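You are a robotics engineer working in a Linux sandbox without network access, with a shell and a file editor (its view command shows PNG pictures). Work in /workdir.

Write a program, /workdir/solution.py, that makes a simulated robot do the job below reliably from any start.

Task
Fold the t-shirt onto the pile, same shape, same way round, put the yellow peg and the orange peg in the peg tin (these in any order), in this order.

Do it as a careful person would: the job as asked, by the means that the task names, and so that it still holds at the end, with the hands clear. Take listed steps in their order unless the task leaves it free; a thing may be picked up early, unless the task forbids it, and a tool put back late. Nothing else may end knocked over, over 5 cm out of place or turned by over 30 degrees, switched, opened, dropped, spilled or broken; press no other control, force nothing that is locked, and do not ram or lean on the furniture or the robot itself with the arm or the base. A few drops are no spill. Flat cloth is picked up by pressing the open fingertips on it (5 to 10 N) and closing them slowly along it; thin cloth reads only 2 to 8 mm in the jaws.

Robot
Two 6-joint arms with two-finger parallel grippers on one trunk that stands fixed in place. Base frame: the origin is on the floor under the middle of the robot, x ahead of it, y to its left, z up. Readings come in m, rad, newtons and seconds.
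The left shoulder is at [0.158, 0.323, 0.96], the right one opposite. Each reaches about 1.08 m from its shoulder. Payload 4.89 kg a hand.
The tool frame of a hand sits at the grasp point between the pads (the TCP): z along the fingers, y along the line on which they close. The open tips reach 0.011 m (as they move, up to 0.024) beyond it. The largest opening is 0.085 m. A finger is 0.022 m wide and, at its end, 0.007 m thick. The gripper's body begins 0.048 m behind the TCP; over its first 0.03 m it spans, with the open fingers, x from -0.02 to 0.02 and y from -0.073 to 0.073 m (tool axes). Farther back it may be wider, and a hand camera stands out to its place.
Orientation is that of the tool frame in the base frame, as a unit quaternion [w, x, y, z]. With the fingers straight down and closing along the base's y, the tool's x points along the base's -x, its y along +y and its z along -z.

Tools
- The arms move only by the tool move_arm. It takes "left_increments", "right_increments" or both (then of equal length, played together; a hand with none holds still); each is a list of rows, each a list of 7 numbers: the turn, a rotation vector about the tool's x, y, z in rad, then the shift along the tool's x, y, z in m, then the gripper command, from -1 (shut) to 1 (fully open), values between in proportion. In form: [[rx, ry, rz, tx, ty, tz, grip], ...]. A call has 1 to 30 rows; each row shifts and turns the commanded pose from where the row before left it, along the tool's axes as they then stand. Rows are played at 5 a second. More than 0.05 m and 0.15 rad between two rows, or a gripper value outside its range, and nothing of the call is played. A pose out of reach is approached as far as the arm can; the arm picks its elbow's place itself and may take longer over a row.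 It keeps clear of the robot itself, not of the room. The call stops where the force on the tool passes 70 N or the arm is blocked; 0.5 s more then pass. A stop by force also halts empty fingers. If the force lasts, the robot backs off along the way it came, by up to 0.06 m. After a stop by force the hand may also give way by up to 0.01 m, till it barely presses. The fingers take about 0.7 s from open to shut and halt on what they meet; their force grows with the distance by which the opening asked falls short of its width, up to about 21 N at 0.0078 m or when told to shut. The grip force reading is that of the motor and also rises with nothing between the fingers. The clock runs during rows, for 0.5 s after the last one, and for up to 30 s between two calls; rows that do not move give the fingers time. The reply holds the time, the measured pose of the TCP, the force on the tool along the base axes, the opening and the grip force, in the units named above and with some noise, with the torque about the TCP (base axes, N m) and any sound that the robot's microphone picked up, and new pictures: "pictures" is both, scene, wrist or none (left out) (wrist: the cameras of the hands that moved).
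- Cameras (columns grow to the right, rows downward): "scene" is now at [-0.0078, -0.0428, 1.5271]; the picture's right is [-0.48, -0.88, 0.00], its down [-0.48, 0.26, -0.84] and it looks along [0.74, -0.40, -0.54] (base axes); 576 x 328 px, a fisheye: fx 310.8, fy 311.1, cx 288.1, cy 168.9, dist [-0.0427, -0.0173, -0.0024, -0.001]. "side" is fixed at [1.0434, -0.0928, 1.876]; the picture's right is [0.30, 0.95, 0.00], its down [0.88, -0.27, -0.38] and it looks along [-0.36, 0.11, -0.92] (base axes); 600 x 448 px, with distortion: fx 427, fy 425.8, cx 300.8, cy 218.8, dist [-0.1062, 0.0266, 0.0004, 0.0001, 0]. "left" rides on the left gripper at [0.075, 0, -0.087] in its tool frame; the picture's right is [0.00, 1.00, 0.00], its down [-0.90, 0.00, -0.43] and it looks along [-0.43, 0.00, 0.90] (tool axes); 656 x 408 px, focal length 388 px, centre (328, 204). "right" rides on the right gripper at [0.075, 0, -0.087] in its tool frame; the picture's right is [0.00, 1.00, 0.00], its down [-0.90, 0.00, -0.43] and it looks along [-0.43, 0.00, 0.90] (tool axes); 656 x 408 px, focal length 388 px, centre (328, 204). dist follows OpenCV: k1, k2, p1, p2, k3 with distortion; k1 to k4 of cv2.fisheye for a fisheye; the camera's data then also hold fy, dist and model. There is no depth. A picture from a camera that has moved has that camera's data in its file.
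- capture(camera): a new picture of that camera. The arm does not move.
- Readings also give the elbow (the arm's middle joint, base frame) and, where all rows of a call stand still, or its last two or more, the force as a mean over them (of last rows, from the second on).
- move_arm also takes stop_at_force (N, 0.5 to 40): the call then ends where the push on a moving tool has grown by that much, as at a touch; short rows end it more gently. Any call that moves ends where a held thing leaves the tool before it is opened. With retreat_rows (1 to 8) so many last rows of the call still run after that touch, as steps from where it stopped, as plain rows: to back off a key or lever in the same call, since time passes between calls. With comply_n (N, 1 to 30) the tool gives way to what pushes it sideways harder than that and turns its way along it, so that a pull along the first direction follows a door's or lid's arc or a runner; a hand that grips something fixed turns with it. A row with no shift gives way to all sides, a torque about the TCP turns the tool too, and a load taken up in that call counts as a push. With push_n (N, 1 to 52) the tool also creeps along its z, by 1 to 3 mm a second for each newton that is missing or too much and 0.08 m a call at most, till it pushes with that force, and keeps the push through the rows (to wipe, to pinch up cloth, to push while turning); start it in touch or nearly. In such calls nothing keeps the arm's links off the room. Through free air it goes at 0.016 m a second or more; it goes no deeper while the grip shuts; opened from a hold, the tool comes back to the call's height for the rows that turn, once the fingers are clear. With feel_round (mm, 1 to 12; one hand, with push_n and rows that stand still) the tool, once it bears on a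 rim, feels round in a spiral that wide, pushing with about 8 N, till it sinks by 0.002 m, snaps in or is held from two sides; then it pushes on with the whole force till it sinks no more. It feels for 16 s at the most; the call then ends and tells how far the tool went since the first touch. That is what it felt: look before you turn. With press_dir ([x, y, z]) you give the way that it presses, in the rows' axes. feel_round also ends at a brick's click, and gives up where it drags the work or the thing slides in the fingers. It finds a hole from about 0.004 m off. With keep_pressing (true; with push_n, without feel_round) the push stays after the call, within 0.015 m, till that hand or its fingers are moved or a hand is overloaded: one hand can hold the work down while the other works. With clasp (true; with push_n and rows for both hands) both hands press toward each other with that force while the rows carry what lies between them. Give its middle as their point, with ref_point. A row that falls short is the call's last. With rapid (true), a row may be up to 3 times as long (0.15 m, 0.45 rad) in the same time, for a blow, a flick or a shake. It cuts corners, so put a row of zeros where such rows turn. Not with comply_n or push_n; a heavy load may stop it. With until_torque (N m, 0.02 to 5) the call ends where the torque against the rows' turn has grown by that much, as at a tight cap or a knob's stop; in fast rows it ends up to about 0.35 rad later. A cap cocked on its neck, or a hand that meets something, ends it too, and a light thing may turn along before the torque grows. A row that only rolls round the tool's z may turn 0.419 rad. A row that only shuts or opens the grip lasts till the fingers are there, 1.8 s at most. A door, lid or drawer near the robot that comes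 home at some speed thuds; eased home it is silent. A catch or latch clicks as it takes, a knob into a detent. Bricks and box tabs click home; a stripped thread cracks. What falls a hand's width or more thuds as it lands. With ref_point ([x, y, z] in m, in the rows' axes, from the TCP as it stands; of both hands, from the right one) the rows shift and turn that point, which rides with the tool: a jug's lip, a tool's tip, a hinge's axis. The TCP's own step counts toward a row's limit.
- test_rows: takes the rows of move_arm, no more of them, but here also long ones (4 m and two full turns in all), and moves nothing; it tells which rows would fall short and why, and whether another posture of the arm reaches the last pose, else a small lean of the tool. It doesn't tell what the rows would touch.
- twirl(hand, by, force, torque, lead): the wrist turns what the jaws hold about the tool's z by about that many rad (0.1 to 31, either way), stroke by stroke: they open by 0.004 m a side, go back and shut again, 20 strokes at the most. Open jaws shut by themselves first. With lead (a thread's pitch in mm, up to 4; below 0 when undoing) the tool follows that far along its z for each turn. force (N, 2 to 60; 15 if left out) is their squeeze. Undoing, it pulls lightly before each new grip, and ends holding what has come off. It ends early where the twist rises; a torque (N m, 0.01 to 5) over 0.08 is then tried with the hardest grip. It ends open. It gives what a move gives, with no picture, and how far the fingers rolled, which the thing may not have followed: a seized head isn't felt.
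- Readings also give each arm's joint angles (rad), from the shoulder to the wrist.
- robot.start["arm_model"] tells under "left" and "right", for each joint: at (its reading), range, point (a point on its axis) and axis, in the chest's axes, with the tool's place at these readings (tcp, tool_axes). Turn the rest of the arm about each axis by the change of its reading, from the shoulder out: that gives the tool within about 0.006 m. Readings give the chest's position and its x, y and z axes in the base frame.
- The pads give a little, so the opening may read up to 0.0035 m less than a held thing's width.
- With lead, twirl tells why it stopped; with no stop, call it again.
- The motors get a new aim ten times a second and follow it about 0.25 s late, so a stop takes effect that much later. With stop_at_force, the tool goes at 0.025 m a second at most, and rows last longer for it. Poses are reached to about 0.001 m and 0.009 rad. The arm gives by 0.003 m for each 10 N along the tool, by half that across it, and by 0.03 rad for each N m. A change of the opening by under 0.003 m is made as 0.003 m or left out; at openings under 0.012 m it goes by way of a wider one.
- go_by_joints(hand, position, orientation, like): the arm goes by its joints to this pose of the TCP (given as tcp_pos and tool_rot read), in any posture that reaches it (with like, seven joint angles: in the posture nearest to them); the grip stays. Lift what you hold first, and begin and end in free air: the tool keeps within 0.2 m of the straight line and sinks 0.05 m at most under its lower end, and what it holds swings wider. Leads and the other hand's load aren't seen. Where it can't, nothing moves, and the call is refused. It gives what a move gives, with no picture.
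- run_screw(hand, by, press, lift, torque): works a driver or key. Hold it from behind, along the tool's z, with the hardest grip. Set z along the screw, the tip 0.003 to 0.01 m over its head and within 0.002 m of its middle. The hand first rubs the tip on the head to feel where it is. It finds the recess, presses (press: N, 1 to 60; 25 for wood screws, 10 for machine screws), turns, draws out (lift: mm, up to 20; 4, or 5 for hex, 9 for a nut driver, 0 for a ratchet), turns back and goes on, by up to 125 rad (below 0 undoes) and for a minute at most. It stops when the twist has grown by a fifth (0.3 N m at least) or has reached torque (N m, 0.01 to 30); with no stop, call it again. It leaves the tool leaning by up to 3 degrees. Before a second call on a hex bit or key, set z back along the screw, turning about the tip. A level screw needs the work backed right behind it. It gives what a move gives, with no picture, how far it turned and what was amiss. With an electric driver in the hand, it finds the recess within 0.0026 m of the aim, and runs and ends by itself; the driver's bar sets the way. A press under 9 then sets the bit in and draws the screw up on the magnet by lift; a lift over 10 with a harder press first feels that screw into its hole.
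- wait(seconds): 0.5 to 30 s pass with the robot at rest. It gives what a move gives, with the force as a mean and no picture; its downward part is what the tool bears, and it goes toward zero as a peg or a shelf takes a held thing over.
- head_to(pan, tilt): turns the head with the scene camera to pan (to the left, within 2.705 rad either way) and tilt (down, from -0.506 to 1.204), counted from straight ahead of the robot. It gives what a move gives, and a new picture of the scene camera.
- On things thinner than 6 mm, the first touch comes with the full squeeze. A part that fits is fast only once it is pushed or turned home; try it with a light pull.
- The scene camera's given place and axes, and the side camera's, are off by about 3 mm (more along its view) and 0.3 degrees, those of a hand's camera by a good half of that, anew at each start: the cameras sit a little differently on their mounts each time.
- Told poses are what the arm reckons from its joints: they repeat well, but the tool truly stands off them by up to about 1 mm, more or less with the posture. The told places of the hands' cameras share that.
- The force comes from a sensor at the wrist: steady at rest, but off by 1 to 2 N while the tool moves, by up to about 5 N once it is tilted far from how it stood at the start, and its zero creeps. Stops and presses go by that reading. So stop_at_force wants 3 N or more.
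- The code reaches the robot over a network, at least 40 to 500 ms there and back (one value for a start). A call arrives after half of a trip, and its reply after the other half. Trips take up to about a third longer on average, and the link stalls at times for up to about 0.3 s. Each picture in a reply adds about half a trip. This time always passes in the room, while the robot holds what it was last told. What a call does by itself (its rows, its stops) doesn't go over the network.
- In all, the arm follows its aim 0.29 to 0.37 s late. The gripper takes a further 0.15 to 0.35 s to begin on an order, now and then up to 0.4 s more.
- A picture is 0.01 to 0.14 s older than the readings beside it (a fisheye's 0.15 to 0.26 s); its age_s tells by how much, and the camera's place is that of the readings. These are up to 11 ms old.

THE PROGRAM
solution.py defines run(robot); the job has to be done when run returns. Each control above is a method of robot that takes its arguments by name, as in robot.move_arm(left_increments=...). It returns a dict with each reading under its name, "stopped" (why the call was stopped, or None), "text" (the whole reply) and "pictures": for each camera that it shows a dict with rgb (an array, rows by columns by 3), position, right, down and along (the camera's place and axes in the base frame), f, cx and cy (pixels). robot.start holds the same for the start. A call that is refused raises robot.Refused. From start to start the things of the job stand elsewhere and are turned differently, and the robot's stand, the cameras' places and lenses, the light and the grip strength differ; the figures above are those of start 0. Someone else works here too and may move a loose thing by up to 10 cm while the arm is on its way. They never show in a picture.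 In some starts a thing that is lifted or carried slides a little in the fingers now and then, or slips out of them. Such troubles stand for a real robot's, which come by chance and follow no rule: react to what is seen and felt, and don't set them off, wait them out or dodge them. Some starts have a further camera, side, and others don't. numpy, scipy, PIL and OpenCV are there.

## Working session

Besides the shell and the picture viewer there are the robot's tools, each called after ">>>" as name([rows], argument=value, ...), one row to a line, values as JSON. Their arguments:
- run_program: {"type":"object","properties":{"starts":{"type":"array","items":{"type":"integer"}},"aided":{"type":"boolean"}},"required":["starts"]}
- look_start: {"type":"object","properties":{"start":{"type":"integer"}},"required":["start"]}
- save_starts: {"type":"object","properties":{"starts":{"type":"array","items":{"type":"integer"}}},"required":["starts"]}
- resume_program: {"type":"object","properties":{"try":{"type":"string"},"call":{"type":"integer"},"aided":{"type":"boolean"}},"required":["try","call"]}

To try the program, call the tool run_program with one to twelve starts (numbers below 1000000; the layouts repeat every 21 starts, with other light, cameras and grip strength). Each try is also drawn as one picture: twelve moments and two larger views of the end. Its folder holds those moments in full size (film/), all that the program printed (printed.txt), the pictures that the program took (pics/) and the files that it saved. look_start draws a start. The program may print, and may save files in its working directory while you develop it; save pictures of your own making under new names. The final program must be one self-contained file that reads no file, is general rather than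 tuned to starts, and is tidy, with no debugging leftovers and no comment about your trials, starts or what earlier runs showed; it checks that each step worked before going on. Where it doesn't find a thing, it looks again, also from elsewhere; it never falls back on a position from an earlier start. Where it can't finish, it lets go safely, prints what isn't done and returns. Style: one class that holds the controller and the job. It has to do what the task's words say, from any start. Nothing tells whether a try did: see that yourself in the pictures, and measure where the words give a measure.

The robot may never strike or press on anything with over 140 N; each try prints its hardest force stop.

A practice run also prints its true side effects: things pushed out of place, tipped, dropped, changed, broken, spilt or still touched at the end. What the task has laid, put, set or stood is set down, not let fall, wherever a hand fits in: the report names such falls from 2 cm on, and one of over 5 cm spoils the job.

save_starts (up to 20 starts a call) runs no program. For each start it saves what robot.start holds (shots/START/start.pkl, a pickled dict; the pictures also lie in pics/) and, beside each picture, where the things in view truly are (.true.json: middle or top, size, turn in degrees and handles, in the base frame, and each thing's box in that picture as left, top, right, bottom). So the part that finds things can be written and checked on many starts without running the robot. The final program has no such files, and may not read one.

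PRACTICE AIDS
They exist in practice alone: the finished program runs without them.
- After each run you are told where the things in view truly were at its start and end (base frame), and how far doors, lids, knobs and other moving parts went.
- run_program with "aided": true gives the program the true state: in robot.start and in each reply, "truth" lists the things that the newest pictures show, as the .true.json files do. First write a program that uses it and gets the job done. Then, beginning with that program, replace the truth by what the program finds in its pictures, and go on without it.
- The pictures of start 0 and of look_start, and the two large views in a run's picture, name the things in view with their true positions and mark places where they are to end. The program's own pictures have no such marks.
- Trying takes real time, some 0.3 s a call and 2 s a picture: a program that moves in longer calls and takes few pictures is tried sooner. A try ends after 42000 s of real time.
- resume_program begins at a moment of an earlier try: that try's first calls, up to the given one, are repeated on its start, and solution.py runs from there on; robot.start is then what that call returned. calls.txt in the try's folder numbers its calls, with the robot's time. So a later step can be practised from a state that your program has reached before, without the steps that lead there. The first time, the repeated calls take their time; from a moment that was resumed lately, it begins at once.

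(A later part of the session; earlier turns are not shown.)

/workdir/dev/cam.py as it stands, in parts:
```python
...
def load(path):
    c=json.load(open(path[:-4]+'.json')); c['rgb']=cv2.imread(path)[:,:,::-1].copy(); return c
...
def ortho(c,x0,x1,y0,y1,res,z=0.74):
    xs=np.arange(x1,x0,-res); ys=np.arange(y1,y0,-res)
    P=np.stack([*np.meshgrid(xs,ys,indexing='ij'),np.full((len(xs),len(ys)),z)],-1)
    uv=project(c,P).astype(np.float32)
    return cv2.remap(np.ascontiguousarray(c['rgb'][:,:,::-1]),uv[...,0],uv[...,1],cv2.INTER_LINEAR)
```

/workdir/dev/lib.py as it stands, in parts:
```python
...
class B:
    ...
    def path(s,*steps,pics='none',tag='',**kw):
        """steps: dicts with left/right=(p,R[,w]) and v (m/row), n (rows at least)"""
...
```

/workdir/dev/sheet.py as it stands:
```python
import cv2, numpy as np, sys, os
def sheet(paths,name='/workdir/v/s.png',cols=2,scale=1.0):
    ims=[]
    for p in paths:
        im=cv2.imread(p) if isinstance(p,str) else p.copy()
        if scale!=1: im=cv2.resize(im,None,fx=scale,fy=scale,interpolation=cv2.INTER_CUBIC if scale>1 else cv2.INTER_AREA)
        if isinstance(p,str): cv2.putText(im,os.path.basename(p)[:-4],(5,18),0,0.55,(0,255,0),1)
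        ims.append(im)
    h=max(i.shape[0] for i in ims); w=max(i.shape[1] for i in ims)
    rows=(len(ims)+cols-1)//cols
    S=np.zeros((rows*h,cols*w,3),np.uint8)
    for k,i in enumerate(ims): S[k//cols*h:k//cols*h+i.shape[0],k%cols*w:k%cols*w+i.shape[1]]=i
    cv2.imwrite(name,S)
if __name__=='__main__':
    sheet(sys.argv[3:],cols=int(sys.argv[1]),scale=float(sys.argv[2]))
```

```bash
cd /workdir; ls runs; for r in runs/*start1[024]; do echo $r; cat $r/printed.txt; done
```

```text
003_start0
004_start10
004_start12
004_start14
runs/004_start10
[1.3 | 8] head_to  l: p[0.519 0.42  1.094] F[0.1 0.1 0. ] o0.0851 g0.1 r: p[ 0.552 -0.089  1.067] F[ 0.2 -0.1  0.2] o0.0851 g0.0
     0.813 [[0.807, -0.162, 0.741], [0.768, -0.107, 0.741], [0.743, -0.073, 0.745], [0.861, -0.224, 0.741]] 0.24 [0.778, -0.042, 0.741]
[7.2 | 264] move_arm pinch l: p[ 0.75  -0.043  0.766] F[1.9 0.3 5.8] o0.0043 g20.8 r: p[ 0.877 -0.223  0.768] F[-0.5  1.9  7.8] o0.0069 g12.4
     0.807 [[0.807, -0.162, 0.741], [0.768, -0.108, 0.741], [0.744, -0.073, 0.745], [0.859, -0.228, 0.743]] 0.22 [0.761, -0.046, 0.741]
[10.8 | 425] move_arm lift l: p[0.85 0.06 1.2 ] F[-1.1 -1.2 -1.3] o0.0043 g21.9 r: p[ 0.851 -0.199  1.2  ] F[-0.1  2.2 -1.1] o0.0063 g11.6
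     1.224 [[0.823, -0.211, 0.914], [0.89, 0.006, 0.865], [0.836, 0.05, 1.033], [0.852, -0.199, 1.167]] 0.12 [0.861, 0.032, 1.163]
[16.2 | 667] move_arm lay l: p[0.599 0.201 0.9  ] F[-0.8 -0.1 -1.1] o0.0403 g0.1 r: p[ 0.6 -0.3  0.9] F[-0.2  1.6 -1.1] o0.0403 g0.0
     0.789 [[0.872, -0.231, 0.742], [0.933, 0.021, 0.754], [0.741, 0.082, 0.761], [0.64, -0.199, 0.748]] 0.58 [0.651, 0.027, 0.762]
[18.2 | 681] move_arm look l: p[0.499 0.401 1.001] F[ 0.5 -0.3  0.2] o0.0403 g0.0 r: p[ 0.649 -0.079  1.2  ] F[-0.1  0.4 -0.1] o0.0403 g0.0
     0.789 [[0.872, -0.231, 0.742], [0.933, 0.021, 0.754], [0.741, 0.082, 0.761], [0.64, -0.199, 0.748]] 0.58 [0.651, 0.027, 0.762]
   ! taken
[18.2 | 684] capture side l: p[0.499 0.401 1.001] F[ 0.5 -0.3  0.2] o0.0403 g0.0 r: p[ 0.649 -0.079  1.2  ] F[-0.1  0.4 -0.1] o0.0403 g0.0
     0.789 [[0.872, -0.231, 0.742], [0.933, 0.021, 0.754], [0.741, 0.082, 0.761], [0.64, -0.199, 0.748]] 0.58 [0.651, 0.027, 0.762]
runs/004_start12
[1.3 | 8] head_to  l: p[0.634 0.353 1.   ] F[-0.2  0.3  0. ] o0.085 g0.1 r: p[ 0.537 -0.16   1.042] F[0.1 0.2 0.1] o0.085 g0.1
     0.813 [[0.801, -0.146, 0.741], [0.768, -0.088, 0.741], [0.746, -0.052, 0.745], [0.848, -0.214, 0.741]] 0.24 [0.784, -0.024, 0.741]
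[11.4 | 455] move_arm pinch l: p[ 0.752 -0.026  0.767] F[3.7 1.  5. ] o0.0043 g21.3 r: p[ 0.846 -0.076  0.77 ] F[-3.1 -0.1  8.8] o0.007 g3.0
     0.806 [[0.801, -0.146, 0.741], [0.766, -0.089, 0.741], [0.744, -0.053, 0.747], [0.848, -0.214, 0.741]] 0.23 [0.764, -0.024, 0.741]
[14.8 | 639] move_arm lift l: p[0.779 0.026 1.201] F[  0.1 -11.    1. ] o0.0043 g22.1 r: p[ 0.779 -0.126  1.201] F[ 0.8 11.8 -0.6] o0.0027 g28.9
     1.21 [[0.748, -0.139, 0.842], [0.799, -0.038, 0.848], [0.78, 0.019, 1.033], [0.832, -0.153, 1.042]] 0.13 [0.788, -0.006, 1.172]
   ! taken
[14.8 | 647] capture side l: p[0.779 0.026 1.201] F[  0.1 -11.    1. ] o0.0043 g22.1 r: p[ 0.779 -0.126  1.201] F[ 0.8 11.8 -0.6] o0.0027 g28.9
     1.21 [[0.752, -0.134, 0.842], [0.811, -0.034, 0.849], [0.779, 0.019, 1.033], [0.833, -0.158, 1.043]] 0.12 [0.788, -0.006, 1.172]
runs/004_start14
[2.4 | 15] move_arm  l: p[0.695 0.407 0.85 ] F[-0.1  0.1  0.2] o0.0504 g0.1 r: p[ 0.72  -0.449  1.001] F[ 0.1 -0.2 -0.1] o0.0852 g0.2
     0.813 [[0.808, -0.155, 0.741], [0.796, -0.089, 0.741], [0.787, -0.048, 0.745], [0.83, -0.234, 0.741]] 0.24 [0.832, -0.035, 0.741]
[6.3 | 41] move_arm  l: p[0.696 0.407 0.768] F[-0.2  0.   0.6] o0.0156 g27.5 r: p[ 0.801 -0.45   0.901] F[-0.3 -0.1  0.2] o0.0 g20.1
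     0.813 [[0.808, -0.155, 0.741], [0.796, -0.089, 0.741], [0.787, -0.048, 0.745], [0.83, -0.234, 0.741]] 0.24 [0.832, -0.035, 0.741]
[8.6 | 62] move_arm  l: p[0.696 0.407 0.85 ] F[ 0.2  0.2 -0.7] o0.0156 g28.1 r: p[ 0.801 -0.62   0.772] F[ 0.2 -0.5  0.6] o0.0 g20.4
     0.813 [[0.808, -0.155, 0.741], [0.796, -0.089, 0.741], [0.787, -0.048, 0.745], [0.83, -0.234, 0.741]] 0.24 [0.832, -0.035, 0.741]
[14.2 | 132] move_arm  l: p[0.696 0.407 0.85 ] F[ 0.3  0.3 -0.2] o0.0156 g28.0 r: p[ 0.801 -0.501  0.775] F[-0.1 -3.7  5. ] o0.0 g19.6
     0.813 [[0.808, -0.155, 0.741], [0.796, -0.089, 0.741], [0.787, -0.048, 0.745], [0.83, -0.234, 0.741]] 0.24 [0.832, -0.035, 0.741]
[16.3 | 173] move_arm  l: p[0.696 0.407 0.85 ] F[ 0.1  0.3 -0.1] o0.0156 g28.2 r: p[ 0.721 -0.5    1.001] F[ 0.1  0.2 -0.2] o0.0852 g0.0
     0.813 [[0.808, -0.155, 0.741], [0.796, -0.089, 0.741], [0.787, -0.048, 0.745], [0.83, -0.234, 0.741]] 0.24 [0.832, -0.035, 0.741]
```

```bash
cd /workdir/runs; ls 004_start1*/pics/*.png | grep -v 000_; python3 ../dev/sheet.py 3 1.1 $(ls 004_start10/pics/*.png 004_start12/pics/*.png | grep -v 000_ | grep -v 001_scene)
```

```text
004_start10/pics/001_scene.png
004_start10/pics/002_left.png
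004_start10/pics/002_right.png
004_start10/pics/004_scene.png
004_start10/pics/007_left.png
004_start10/pics/007_right.png
004_start10/pics/007_scene.png
004_start10/pics/008_side.png
004_start12/pics/001_scene.png
004_start12/pics/002_left.png
004_start12/pics/002_right.png
004_start12/pics/004_left.png
004_start12/pics/004_right.png
004_start12/pics/004_scene.png
004_start12/pics/005_side.png
004_start14/pics/001_left.png
004_start14/pics/001_right.png
004_start14/pics/002_left.png
004_start14/pics/002_right.png
004_start14/pics/004_left.png
004_start14/pics/004_right.png
004_start14/pics/005_right.png
004_start14/pics/005_scene.png
004_start14/pics/006_right.png
```

View /workdir/v/s.png

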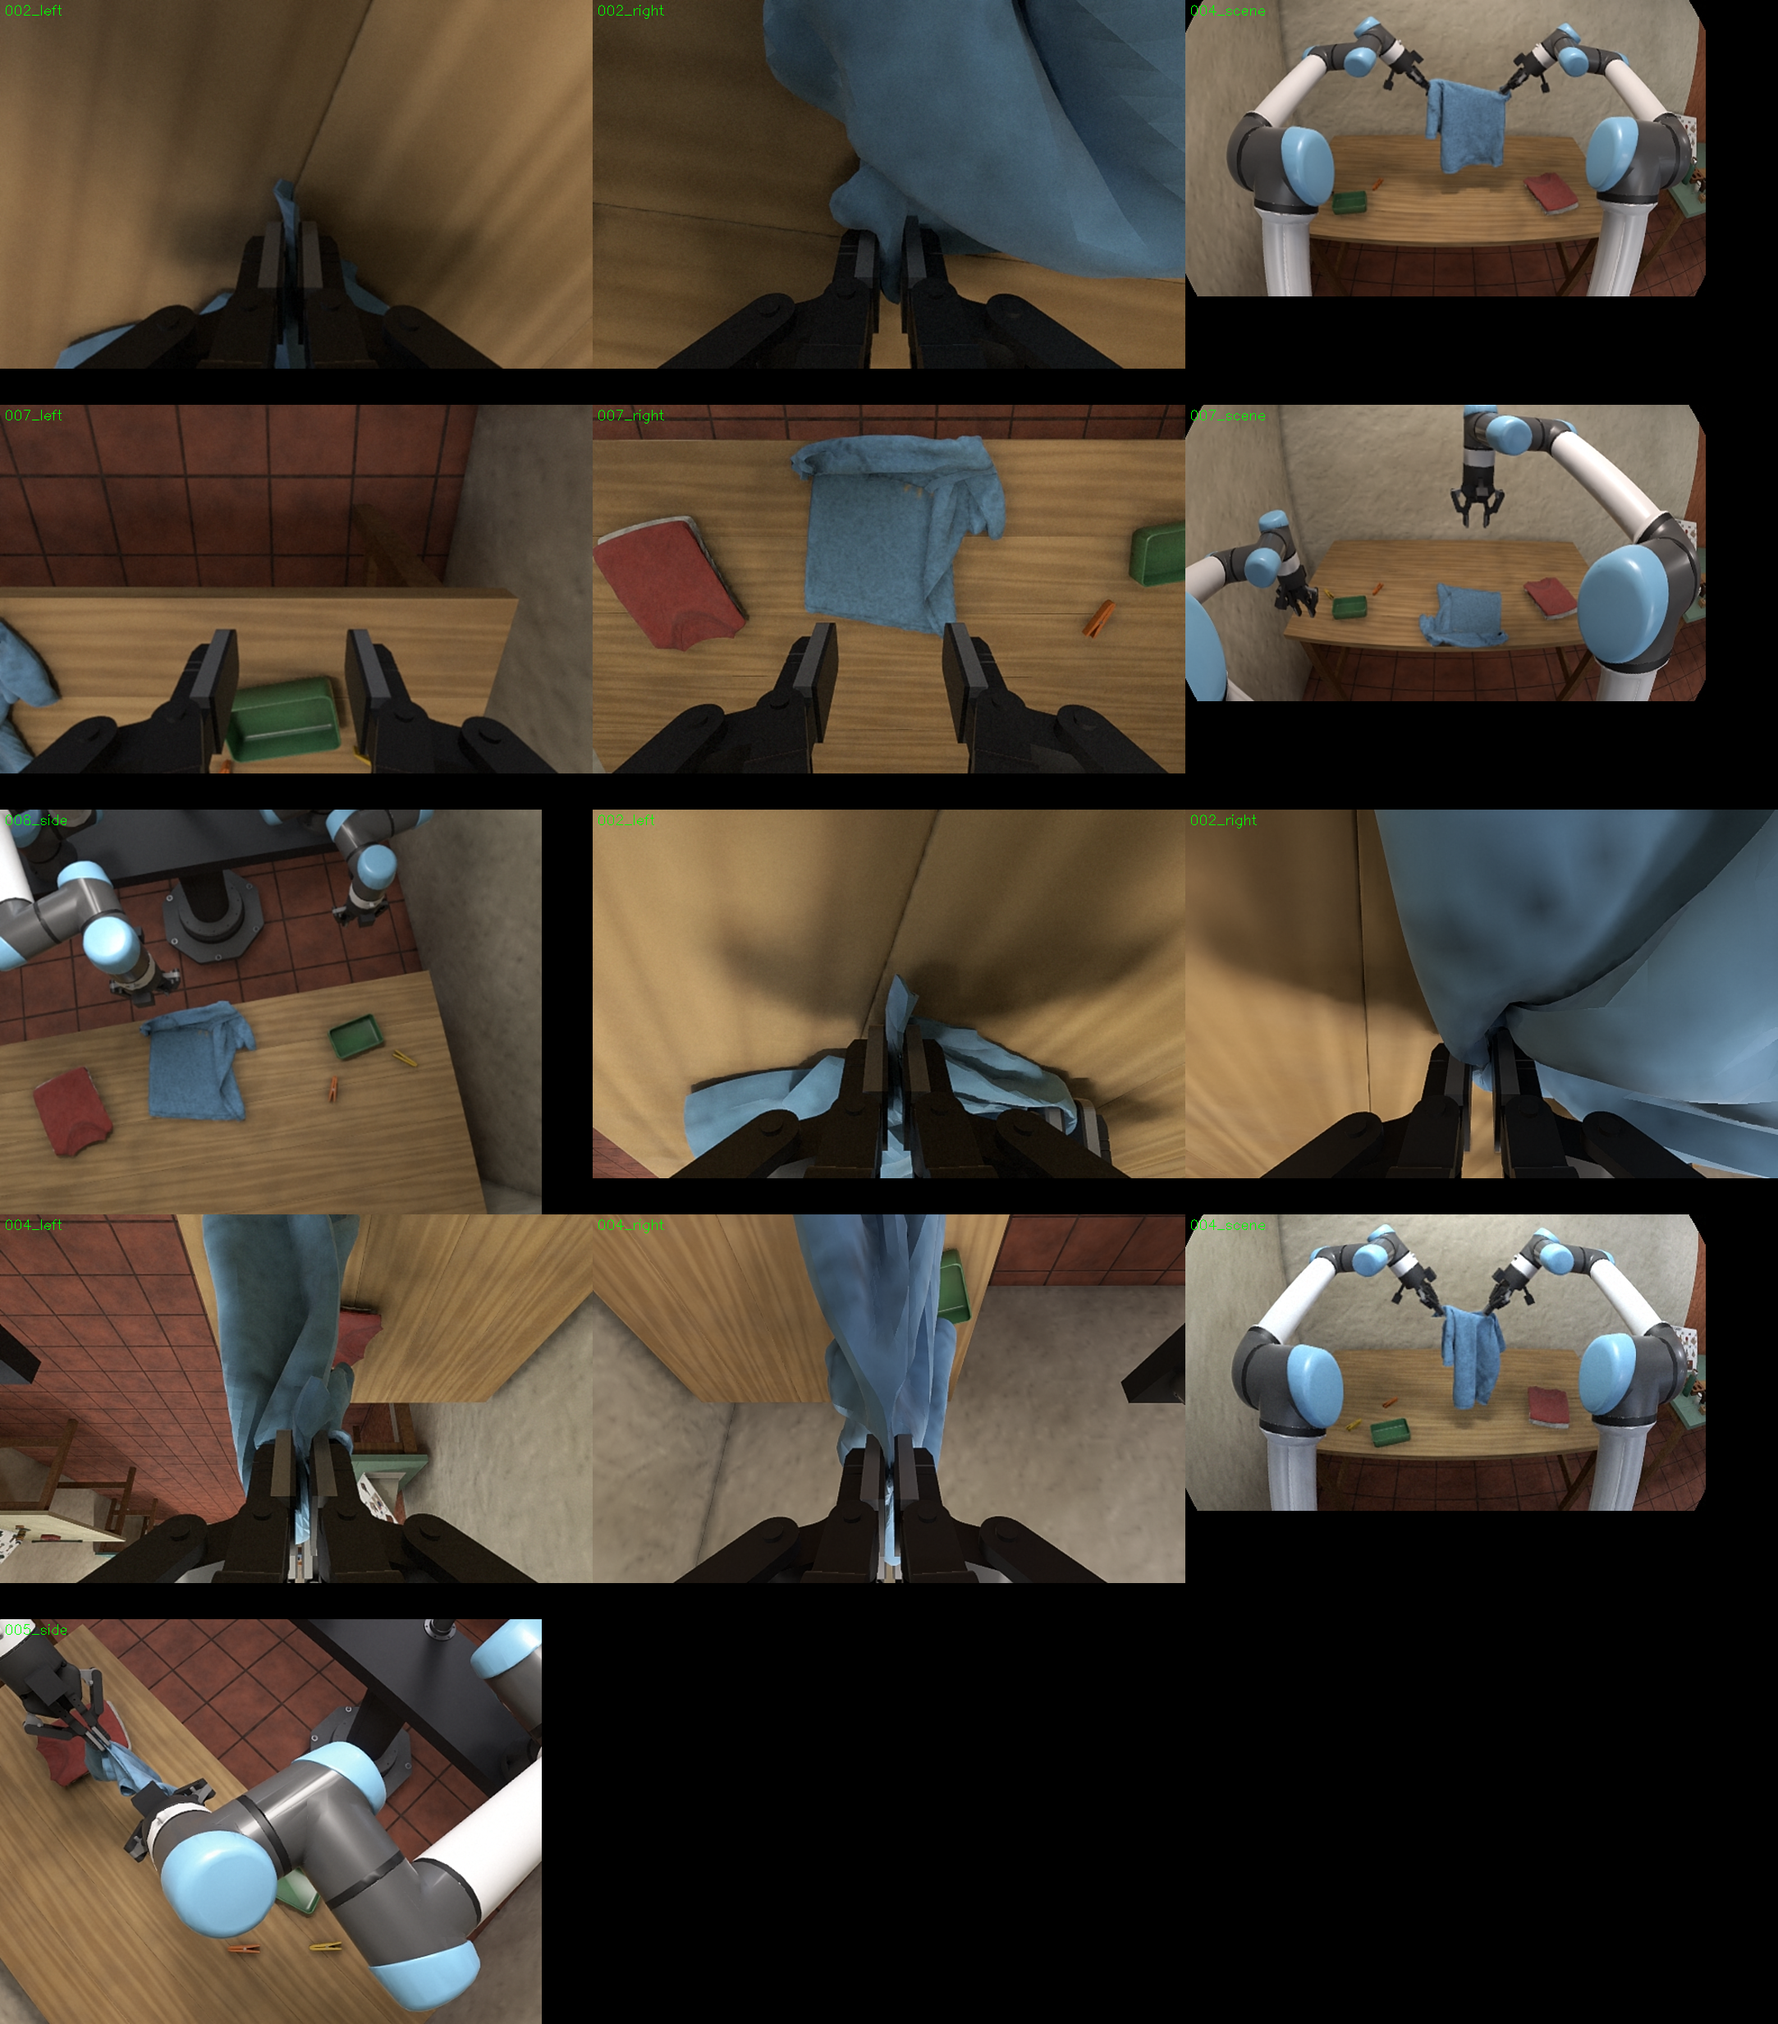

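```bash
cd /workdir; cat > dev/top.py <<'E'
import sys; sys.path.insert(0,'/workdir/dev')
from cam import *; from sheet import sheet
def top(path,x0,x1,y0,y1,res=0.0008,z=0.742):
    c=load(path); im=ortho(c,x0,x1,y0,y1,res,z)
    px=lambda x,y:(int((y1-y)/res),int((x1-x)/res))
    xs=np.arange(np.ceil(x0/0.05)*0.05,x1,0.05); ys=np.arange(np.ceil(y0/0.05)*0.05,y1,0.05)
    for x in xs:
        cv2.putText(im,f'{x:.2f}',px(x,y1),0,0.35,(255,255,255),1)
        for y in ys: cv2.drawMarker(im,px(x,y),(255,255,255),0,5)
    for y in ys: cv2.putText(im,f'{y:.2f}',px(x0+0.003,y+0.012),0,0.35,(255,255,255),1)
    return im
if __name__=='__main__':
    a=[float(x) for x in sys.argv[1:6]]
    sheet([top(p,*a) for p in sys.argv[6:]],cols=2 if len(sys.argv)>7 else 1)
E
python3 - <<'E'
import sys; sys.path.insert(0,'/workdir/dev')
from top import *
a=top('runs/004_start10/pics/007_right.png',0.55,1.05,-0.6,0.2,0.0007)
b=cv2.resize(cv2.imread('runs/004_start10/pics/004_scene.png')[40:220,220:400],None,fx=4,fy=4,interpolation=cv2.INTER_CUBIC)
c=cv2.imread('runs/004_start14/pics/001_right.png');c=cv2.resize(c,None,fx=1.6,fy=1.6)
d=cv2.imread('runs/004_start14/pics/006_right.png');d=cv2.resize(d,None,fx=1.6,fy=1.6)
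sheet([a,b,c,d],cols=2)
E
```

```text
(no output)
```

View /workdir/v/s.png

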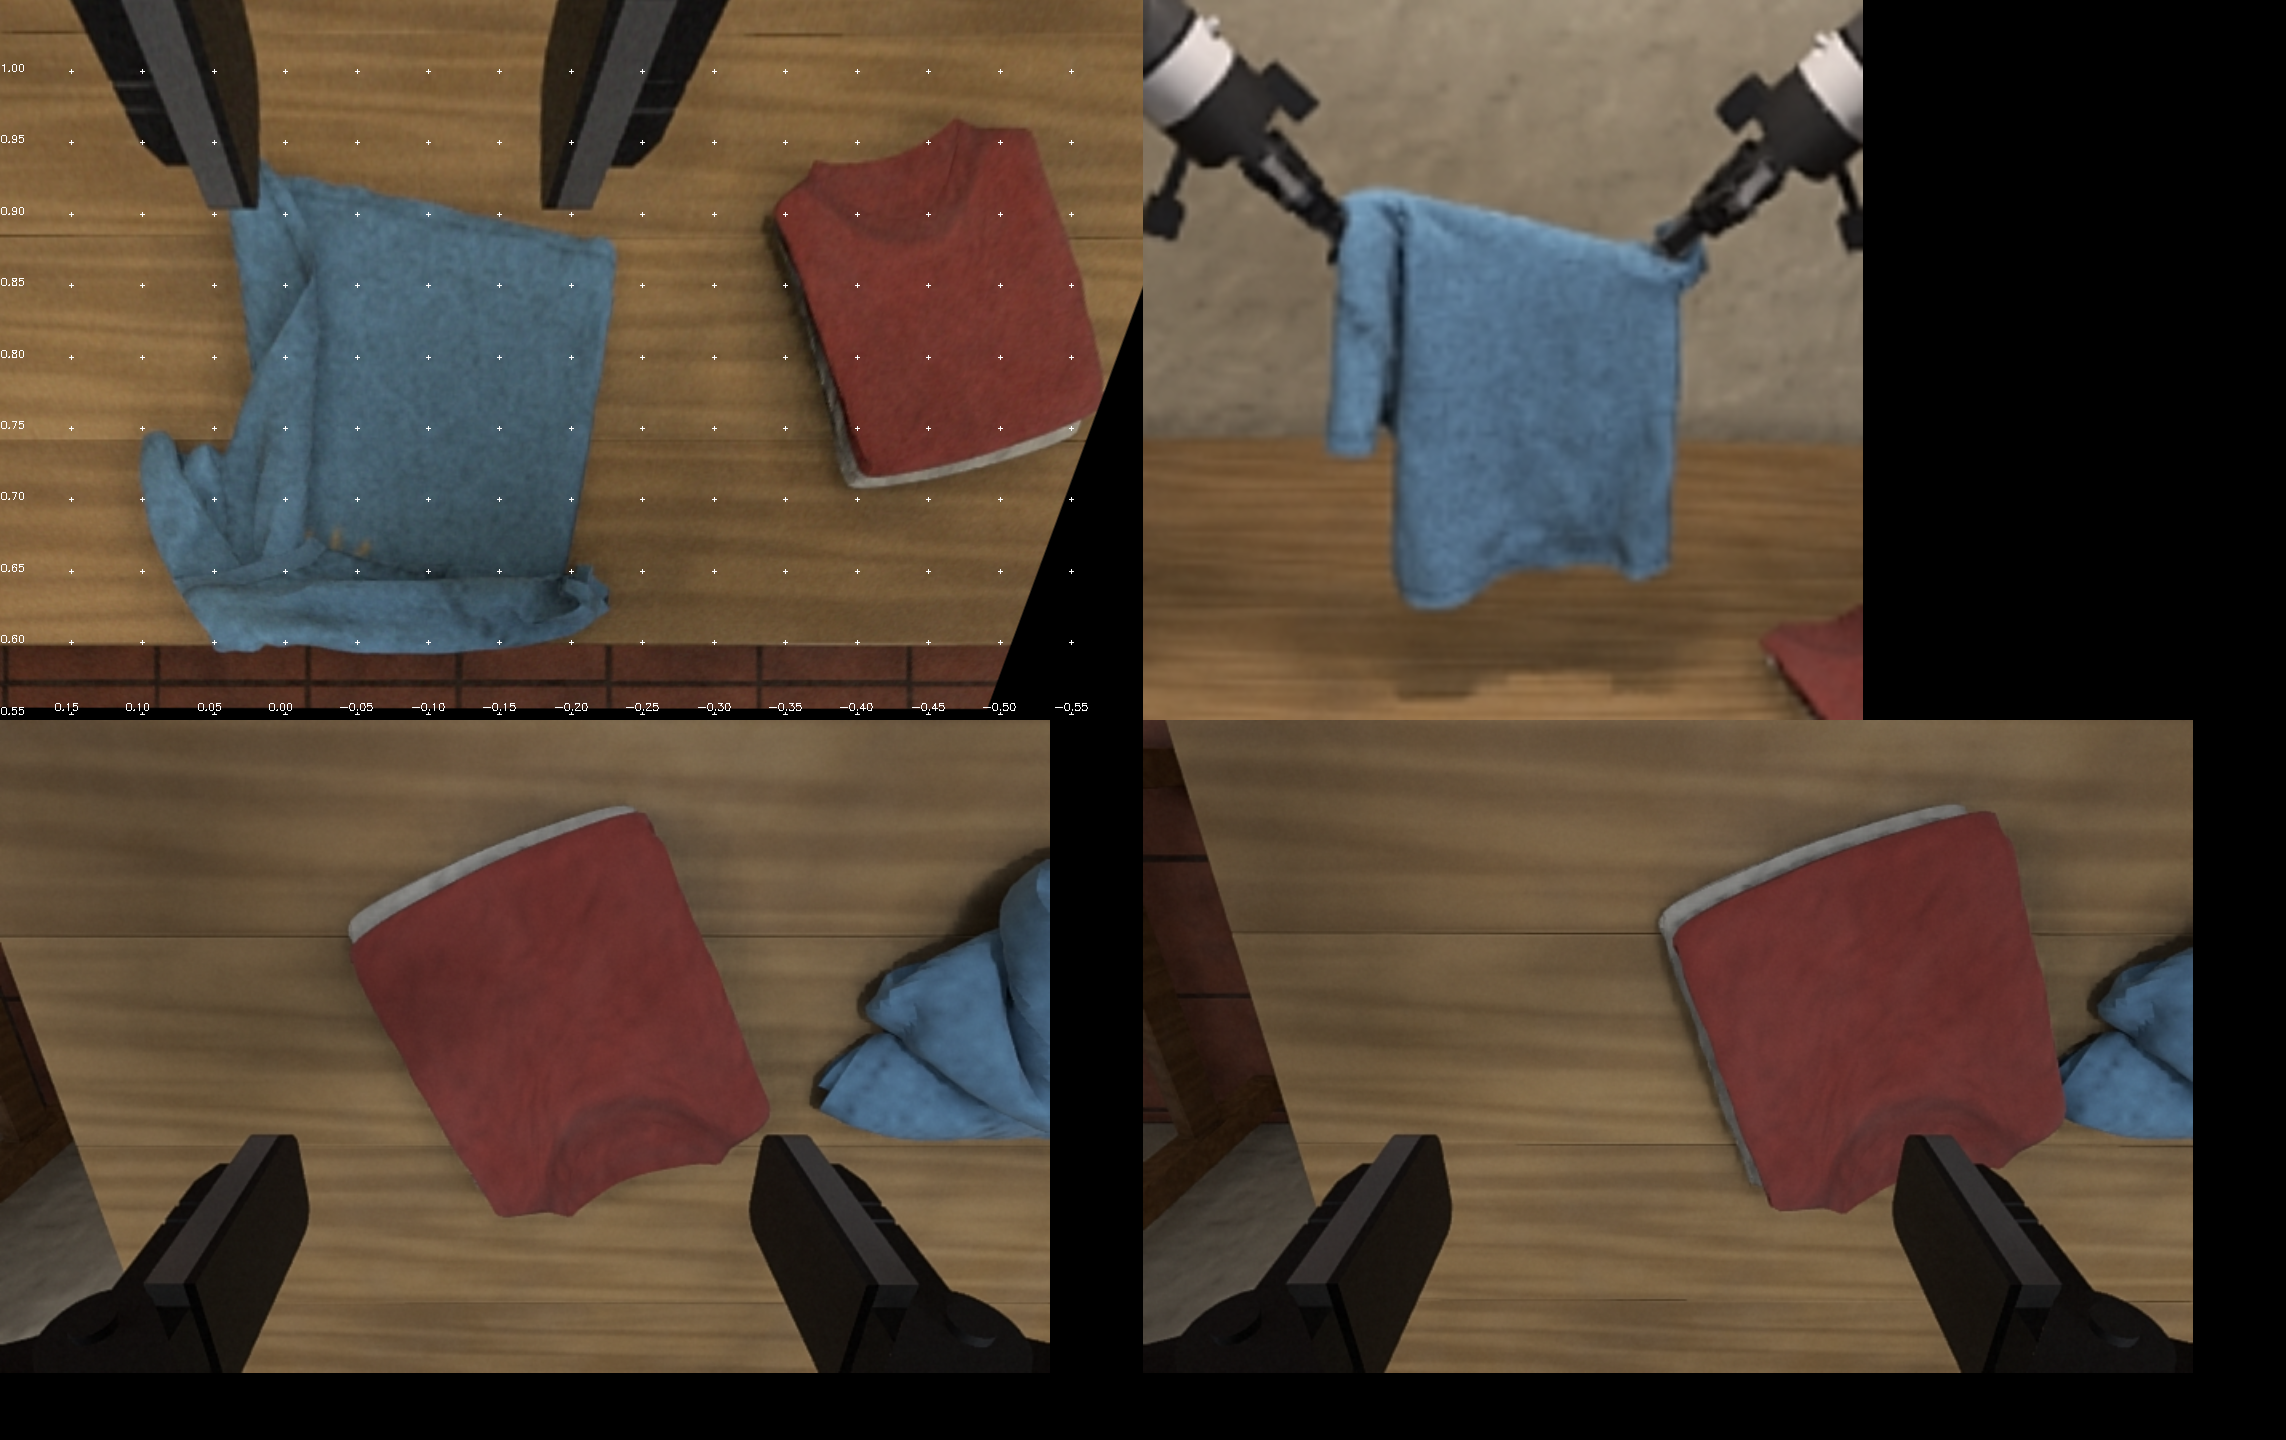

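>>> resume_program(try="004_start10", call=5, aided=true)

```text
start 10: the program ran to its end; ended at 46 s after 7 calls; force stops 0; side effects: none; picture: runs/005_start10/film.png
truly, at the start (base frame, m): sky blue t-shirt middle [0.789, -0.157, 0.766], its own corners (two of the hem, then the upper outer ends) [[0.807, -0.162, 0.741], [0.768, -0.107, 0.741], [0.743, -0.073, 0.745], [0.861, -0.224, 0.741]], the middle of its top edge [0.778, -0.042, 0.741], 24% lying open; yellow peg middle [0.849, 0.513, 0.748], turned 48.0 degrees; peg tin top [0.76, 0.382, 0.744], turned -78.0 degrees; orange peg middle [0.893, 0.292, 0.748], turned 161.0 degrees; peg tin middle [0.76, 0.382, 0.76], turned -78.0 degrees
truly, at the end (base frame, m): sky blue t-shirt middle [0.754, -0.056, 0.751], its own corners (two of the hem, then the upper outer ends) [[0.712, -0.127, 0.745], [0.732, 0.006, 0.755], [0.792, 0.026, 0.762], [0.869, -0.247, 0.764]], the middle of its top edge [0.806, -0.023, 0.742], 51% lying open; yellow peg middle [0.849, 0.513, 0.748], turned 48.0 degrees; peg tin top [0.76, 0.382, 0.744], turned -78.0 degrees; orange peg middle [0.893, 0.292, 0.748], turned 161.0 degrees; peg tin middle [0.76, 0.382, 0.76], turned -78.0 degrees
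[28.6 | 419] move_arm pinch l: p[ 0.903 -0.004  0.768] F[-0.3 -5.2  6.4] o0.0069 g11.7 r: p[ 0.875 -0.174  0.768] F[1.4 6.9 6.5] o0.0076 g9.3
     0.789 [[0.879, -0.206, 0.745], [0.934, -0.004, 0.748], [0.741, 0.083, 0.761], [0.645, -0.199, 0.748]] 0.54 [0.652, 0.027, 0.762]
[34.0 | 525] move_arm hang l: p[0.861 0.018 1.188] F[-1.7 -0.8 -1.6] o0.005 g20.6 r: p[ 0.861 -0.158  1.19 ] F[ 0.2  2.9 -0.6] o0.004 g21.5
     1.198 [[0.881, -0.113, 1.159], [0.876, -0.015, 1.189], [0.899, 0.029, 0.924], [0.902, -0.213, 0.835]] 0.14 [0.835, -0.021, 0.781]
   ! taken
[34.0 | 533] capture side l: p[0.861 0.018 1.188] F[-1.7 -0.8 -1.6] o0.005 g20.6 r: p[ 0.861 -0.158  1.19 ] F[ 0.2  2.9 -0.6] o0.004 g21.5
     1.198 [[0.881, -0.113, 1.159], [0.876, -0.015, 1.189], [0.893, 0.032, 0.923], [0.905, -0.21, 0.835]] 0.14 [0.833, -0.023, 0.78]
[39.0 | 618] move_arm lay l: p[0.581 0.018 0.839] F[-1.4 -0.9 -0.7] o0.005 g20.7 r: p[ 0.581 -0.157  0.839] F[ 0.7  2.9 -0.4] o0.004 g20.5
     0.849 [[0.604, -0.113, 0.809], [0.596, -0.014, 0.84], [0.8, 0.024, 0.764], [0.869, -0.247, 0.764]] 0.57 [0.806, -0.023, 0.742]
   ! taken
[39.0 | 624] capture side l: p[0.581 0.018 0.839] F[-1.4 -0.9 -0.7] o0.005 g20.7 r: p[ 0.581 -0.157  0.839] F[ 0.7  2.9 -0.4] o0.004 g20.5
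     0.849 [[0.604, -0.113, 0.809], [0.596, -0.014, 0.84], [0.8, 0.024, 0.764], [0.869, -0.247, 0.764]] 0.57 [0.806, -0.023, 0.742]
[45.2 | 738] move_arm fold l: p[0.6   0.301 0.999] F[1.2 0.7 0.2] o0.0851 g0.0 r: p[ 0.68  -0.07   1.049] F[-0.3  0.2 -0.3] o0.0851 g0.0
     0.783 [[0.712, -0.127, 0.745], [0.732, 0.006, 0.755], [0.792, 0.026, 0.762], [0.869, -0.247, 0.764]] 0.51 [0.806, -0.023, 0.742]
   ! taken
[45.2 | 741] capture side l: p[0.6   0.301 0.999] F[1.2 0.7 0.2] o0.0851 g0.0 r: p[ 0.68  -0.07   1.049] F[-0.3  0.2 -0.3] o0.0851 g0.0
     0.783 [[0.712, -0.127, 0.745], [0.732, 0.006, 0.755], [0.792, 0.026, 0.762], [0.869, -0.247, 0.764]] 0.51 [0.806, -0.023, 0.742]
```

```bash
cd /workdir; ls runs; tail -5 /tmp/load.txt; d=$(ls -d runs/* | tail -1); cat $d/calls.txt; ls $d/pics/*.png; python3 dev/sheet.py 3 1.0 $(ls $d/pics/*.png | grep -v /000_)
```

```text
003_start0
004_start10
004_start12
004_start14
005_start10
0.07 0.02 0.00 2/131 2043
0.06 0.02 0.00 2/131 2045
0.05 0.01 0.00 1/131 2047
0.04 0.01 0.00 1/131 2049
0.04 0.01 0.00 1/131 2051
1 1.3 s head_to
2 7.2 s move_arm
3 10.8 s move_arm
4 16.2 s move_arm
5 18.2 s move_arm
6 28.6 s move_arm
7 34.0 s move_arm
8 34.4 s capture
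9 39.0 s move_arm
10 39.3 s capture
11 45.2 s move_arm
12 45.7 s capture
runs/005_start10/pics/007_left.png
runs/005_start10/pics/007_right.png
runs/005_start10/pics/007_scene.png
runs/005_start10/pics/008_left.png
runs/005_start10/pics/008_right.png
runs/005_start10/pics/010_left.png
runs/005_start10/pics/010_right.png
runs/005_start10/pics/010_scene.png
runs/005_start10/pics/011_side.png
runs/005_start10/pics/012_scene.png
runs/005_start10/pics/013_side.png
runs/005_start10/pics/014_left.png
runs/005_start10/pics/014_right.png
runs/005_start10/pics/014_scene.png
runs/005_start10/pics/015_side.png
```

View /workdir/v/s.png

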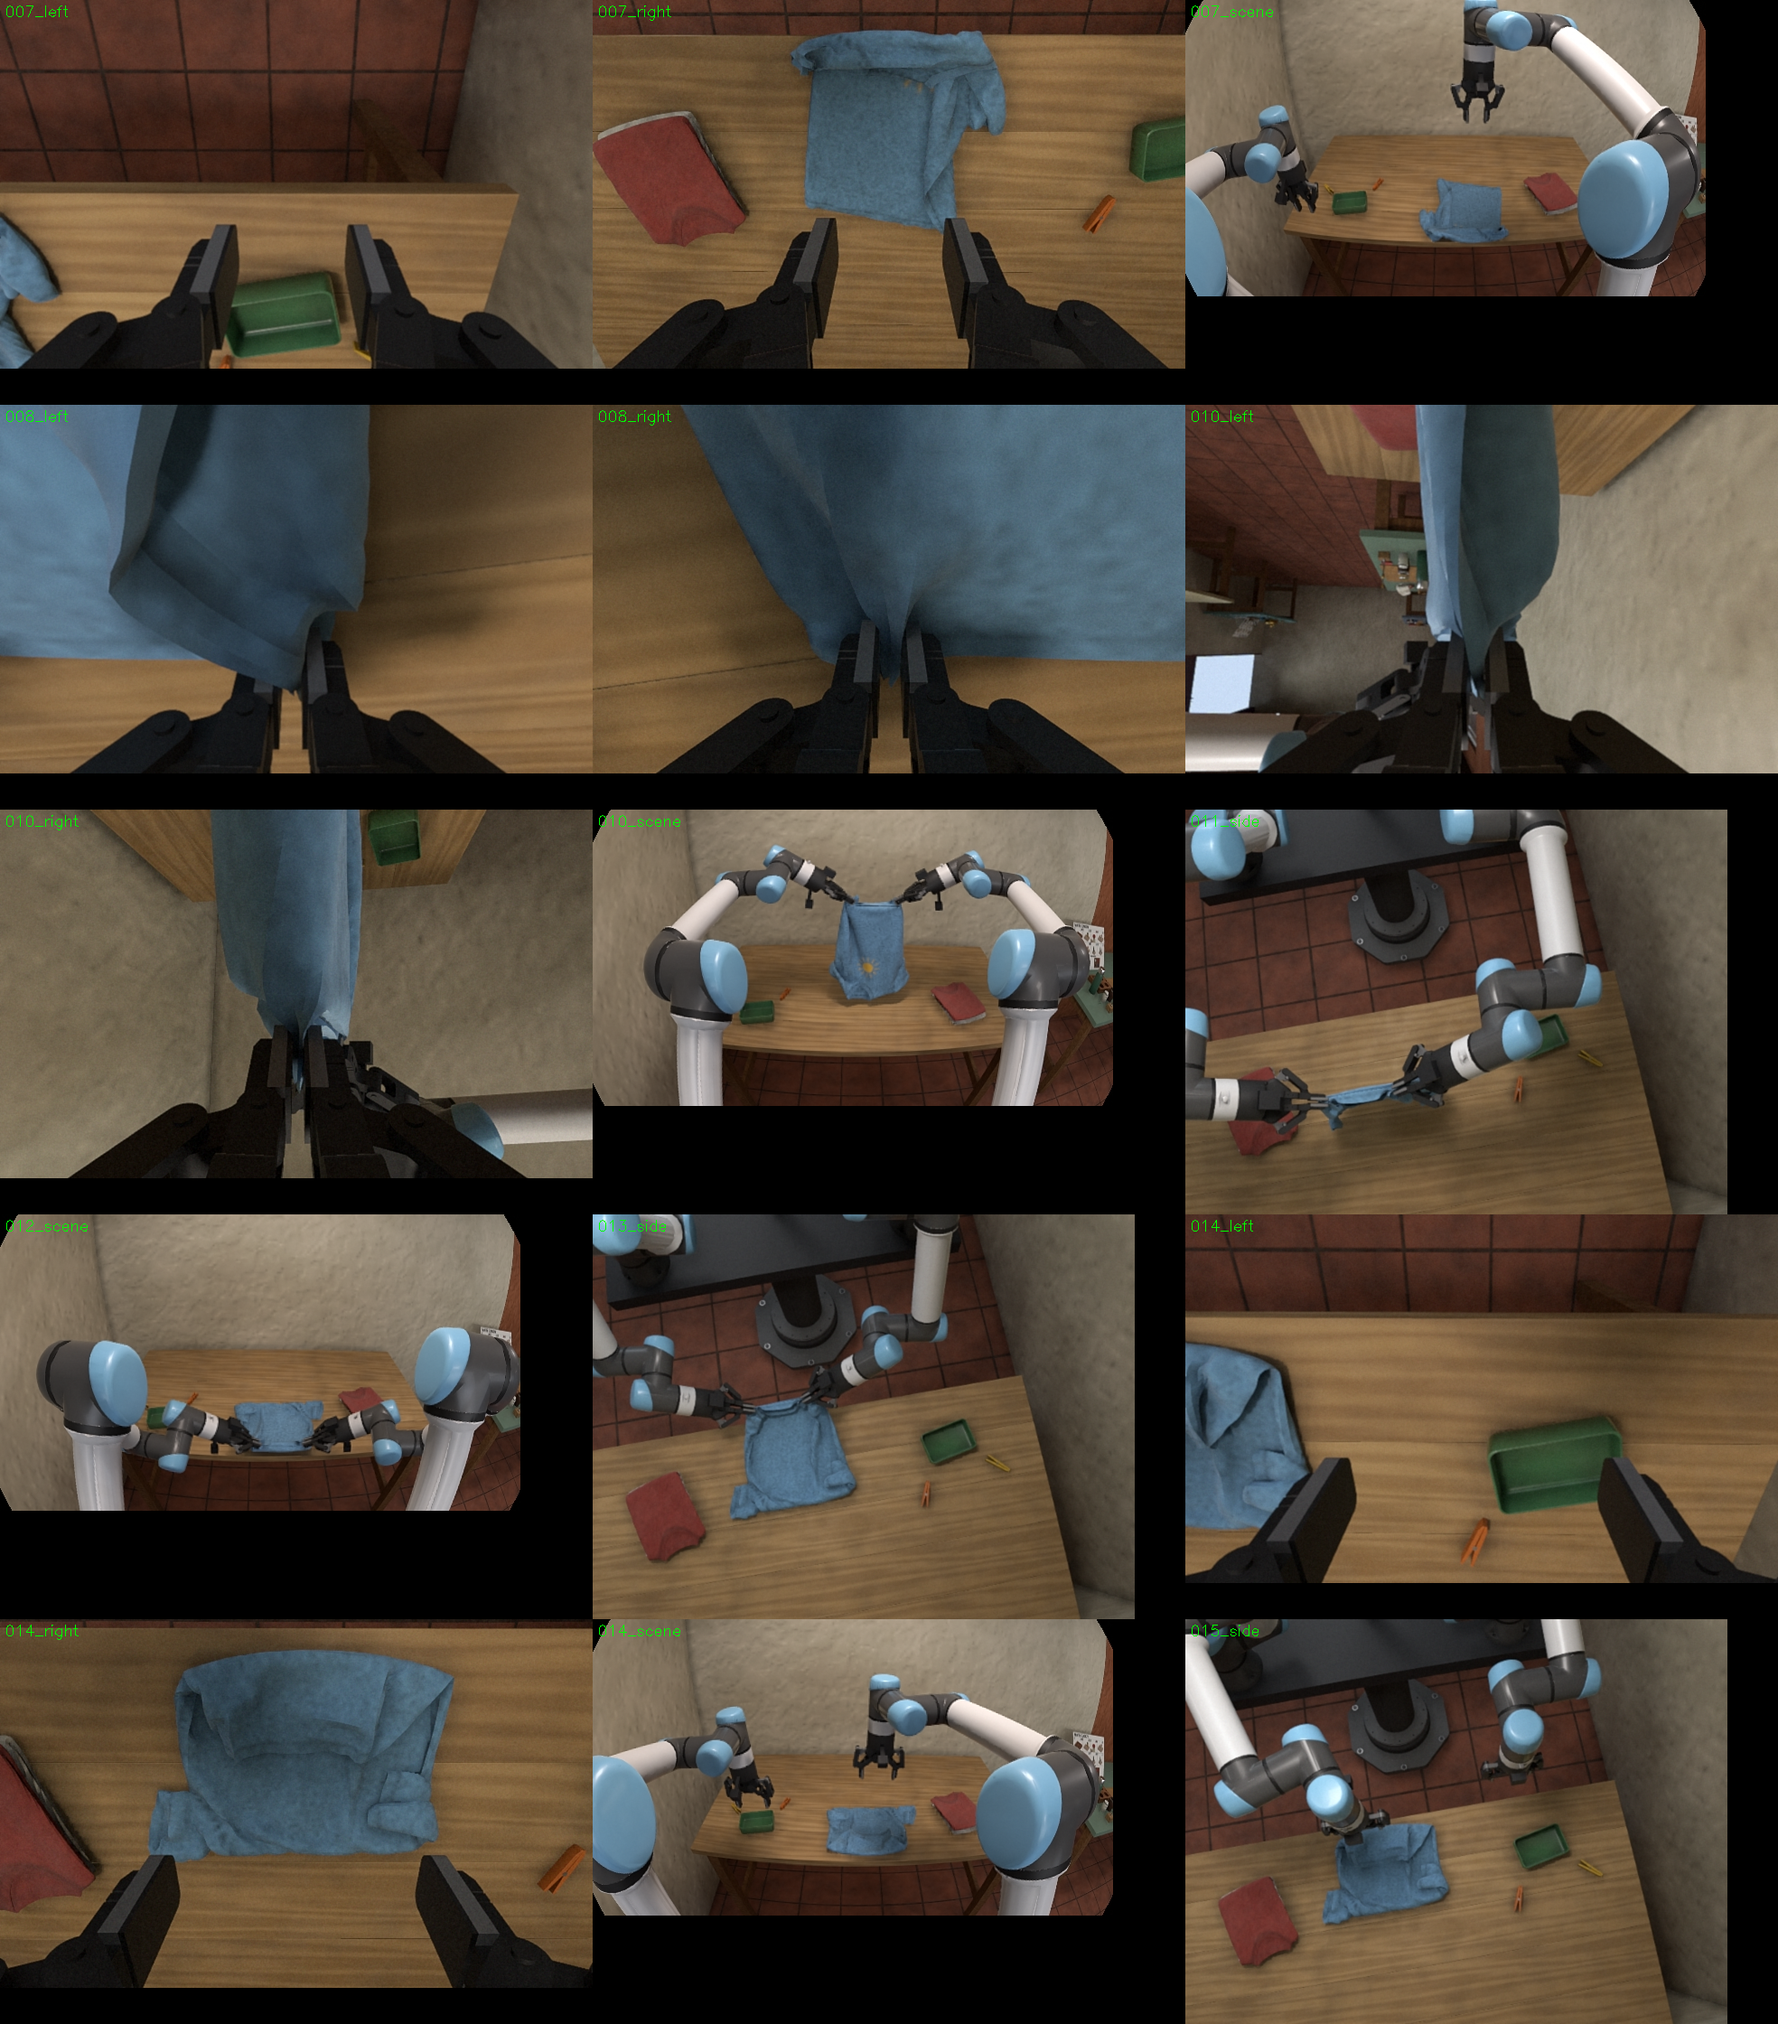

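```bash
cd /workdir; python3 - <<'E'
import sys; sys.path.insert(0,'/workdir/dev')
from top import *
d='runs/005_start10/pics/'
a=top(d+'014_right.png',0.58,0.95,-0.32,0.15,0.0005)
b=cv2.resize(cv2.imread(d+'010_scene.png')[80:230,230:390],None,fx=5,fy=5,interpolation=cv2.INTER_CUBIC)
c=top(d+'013_side.png',0.5,0.95,-0.32,0.15,0.0006)
e=cv2.resize(cv2.imread(d+'011_side.png')[270:380,130:290],None,fx=5,fy=5,interpolation=cv2.INTER_CUBIC)
sheet([a,b,c,e],cols=2)
E
```

```text
(no output)
```

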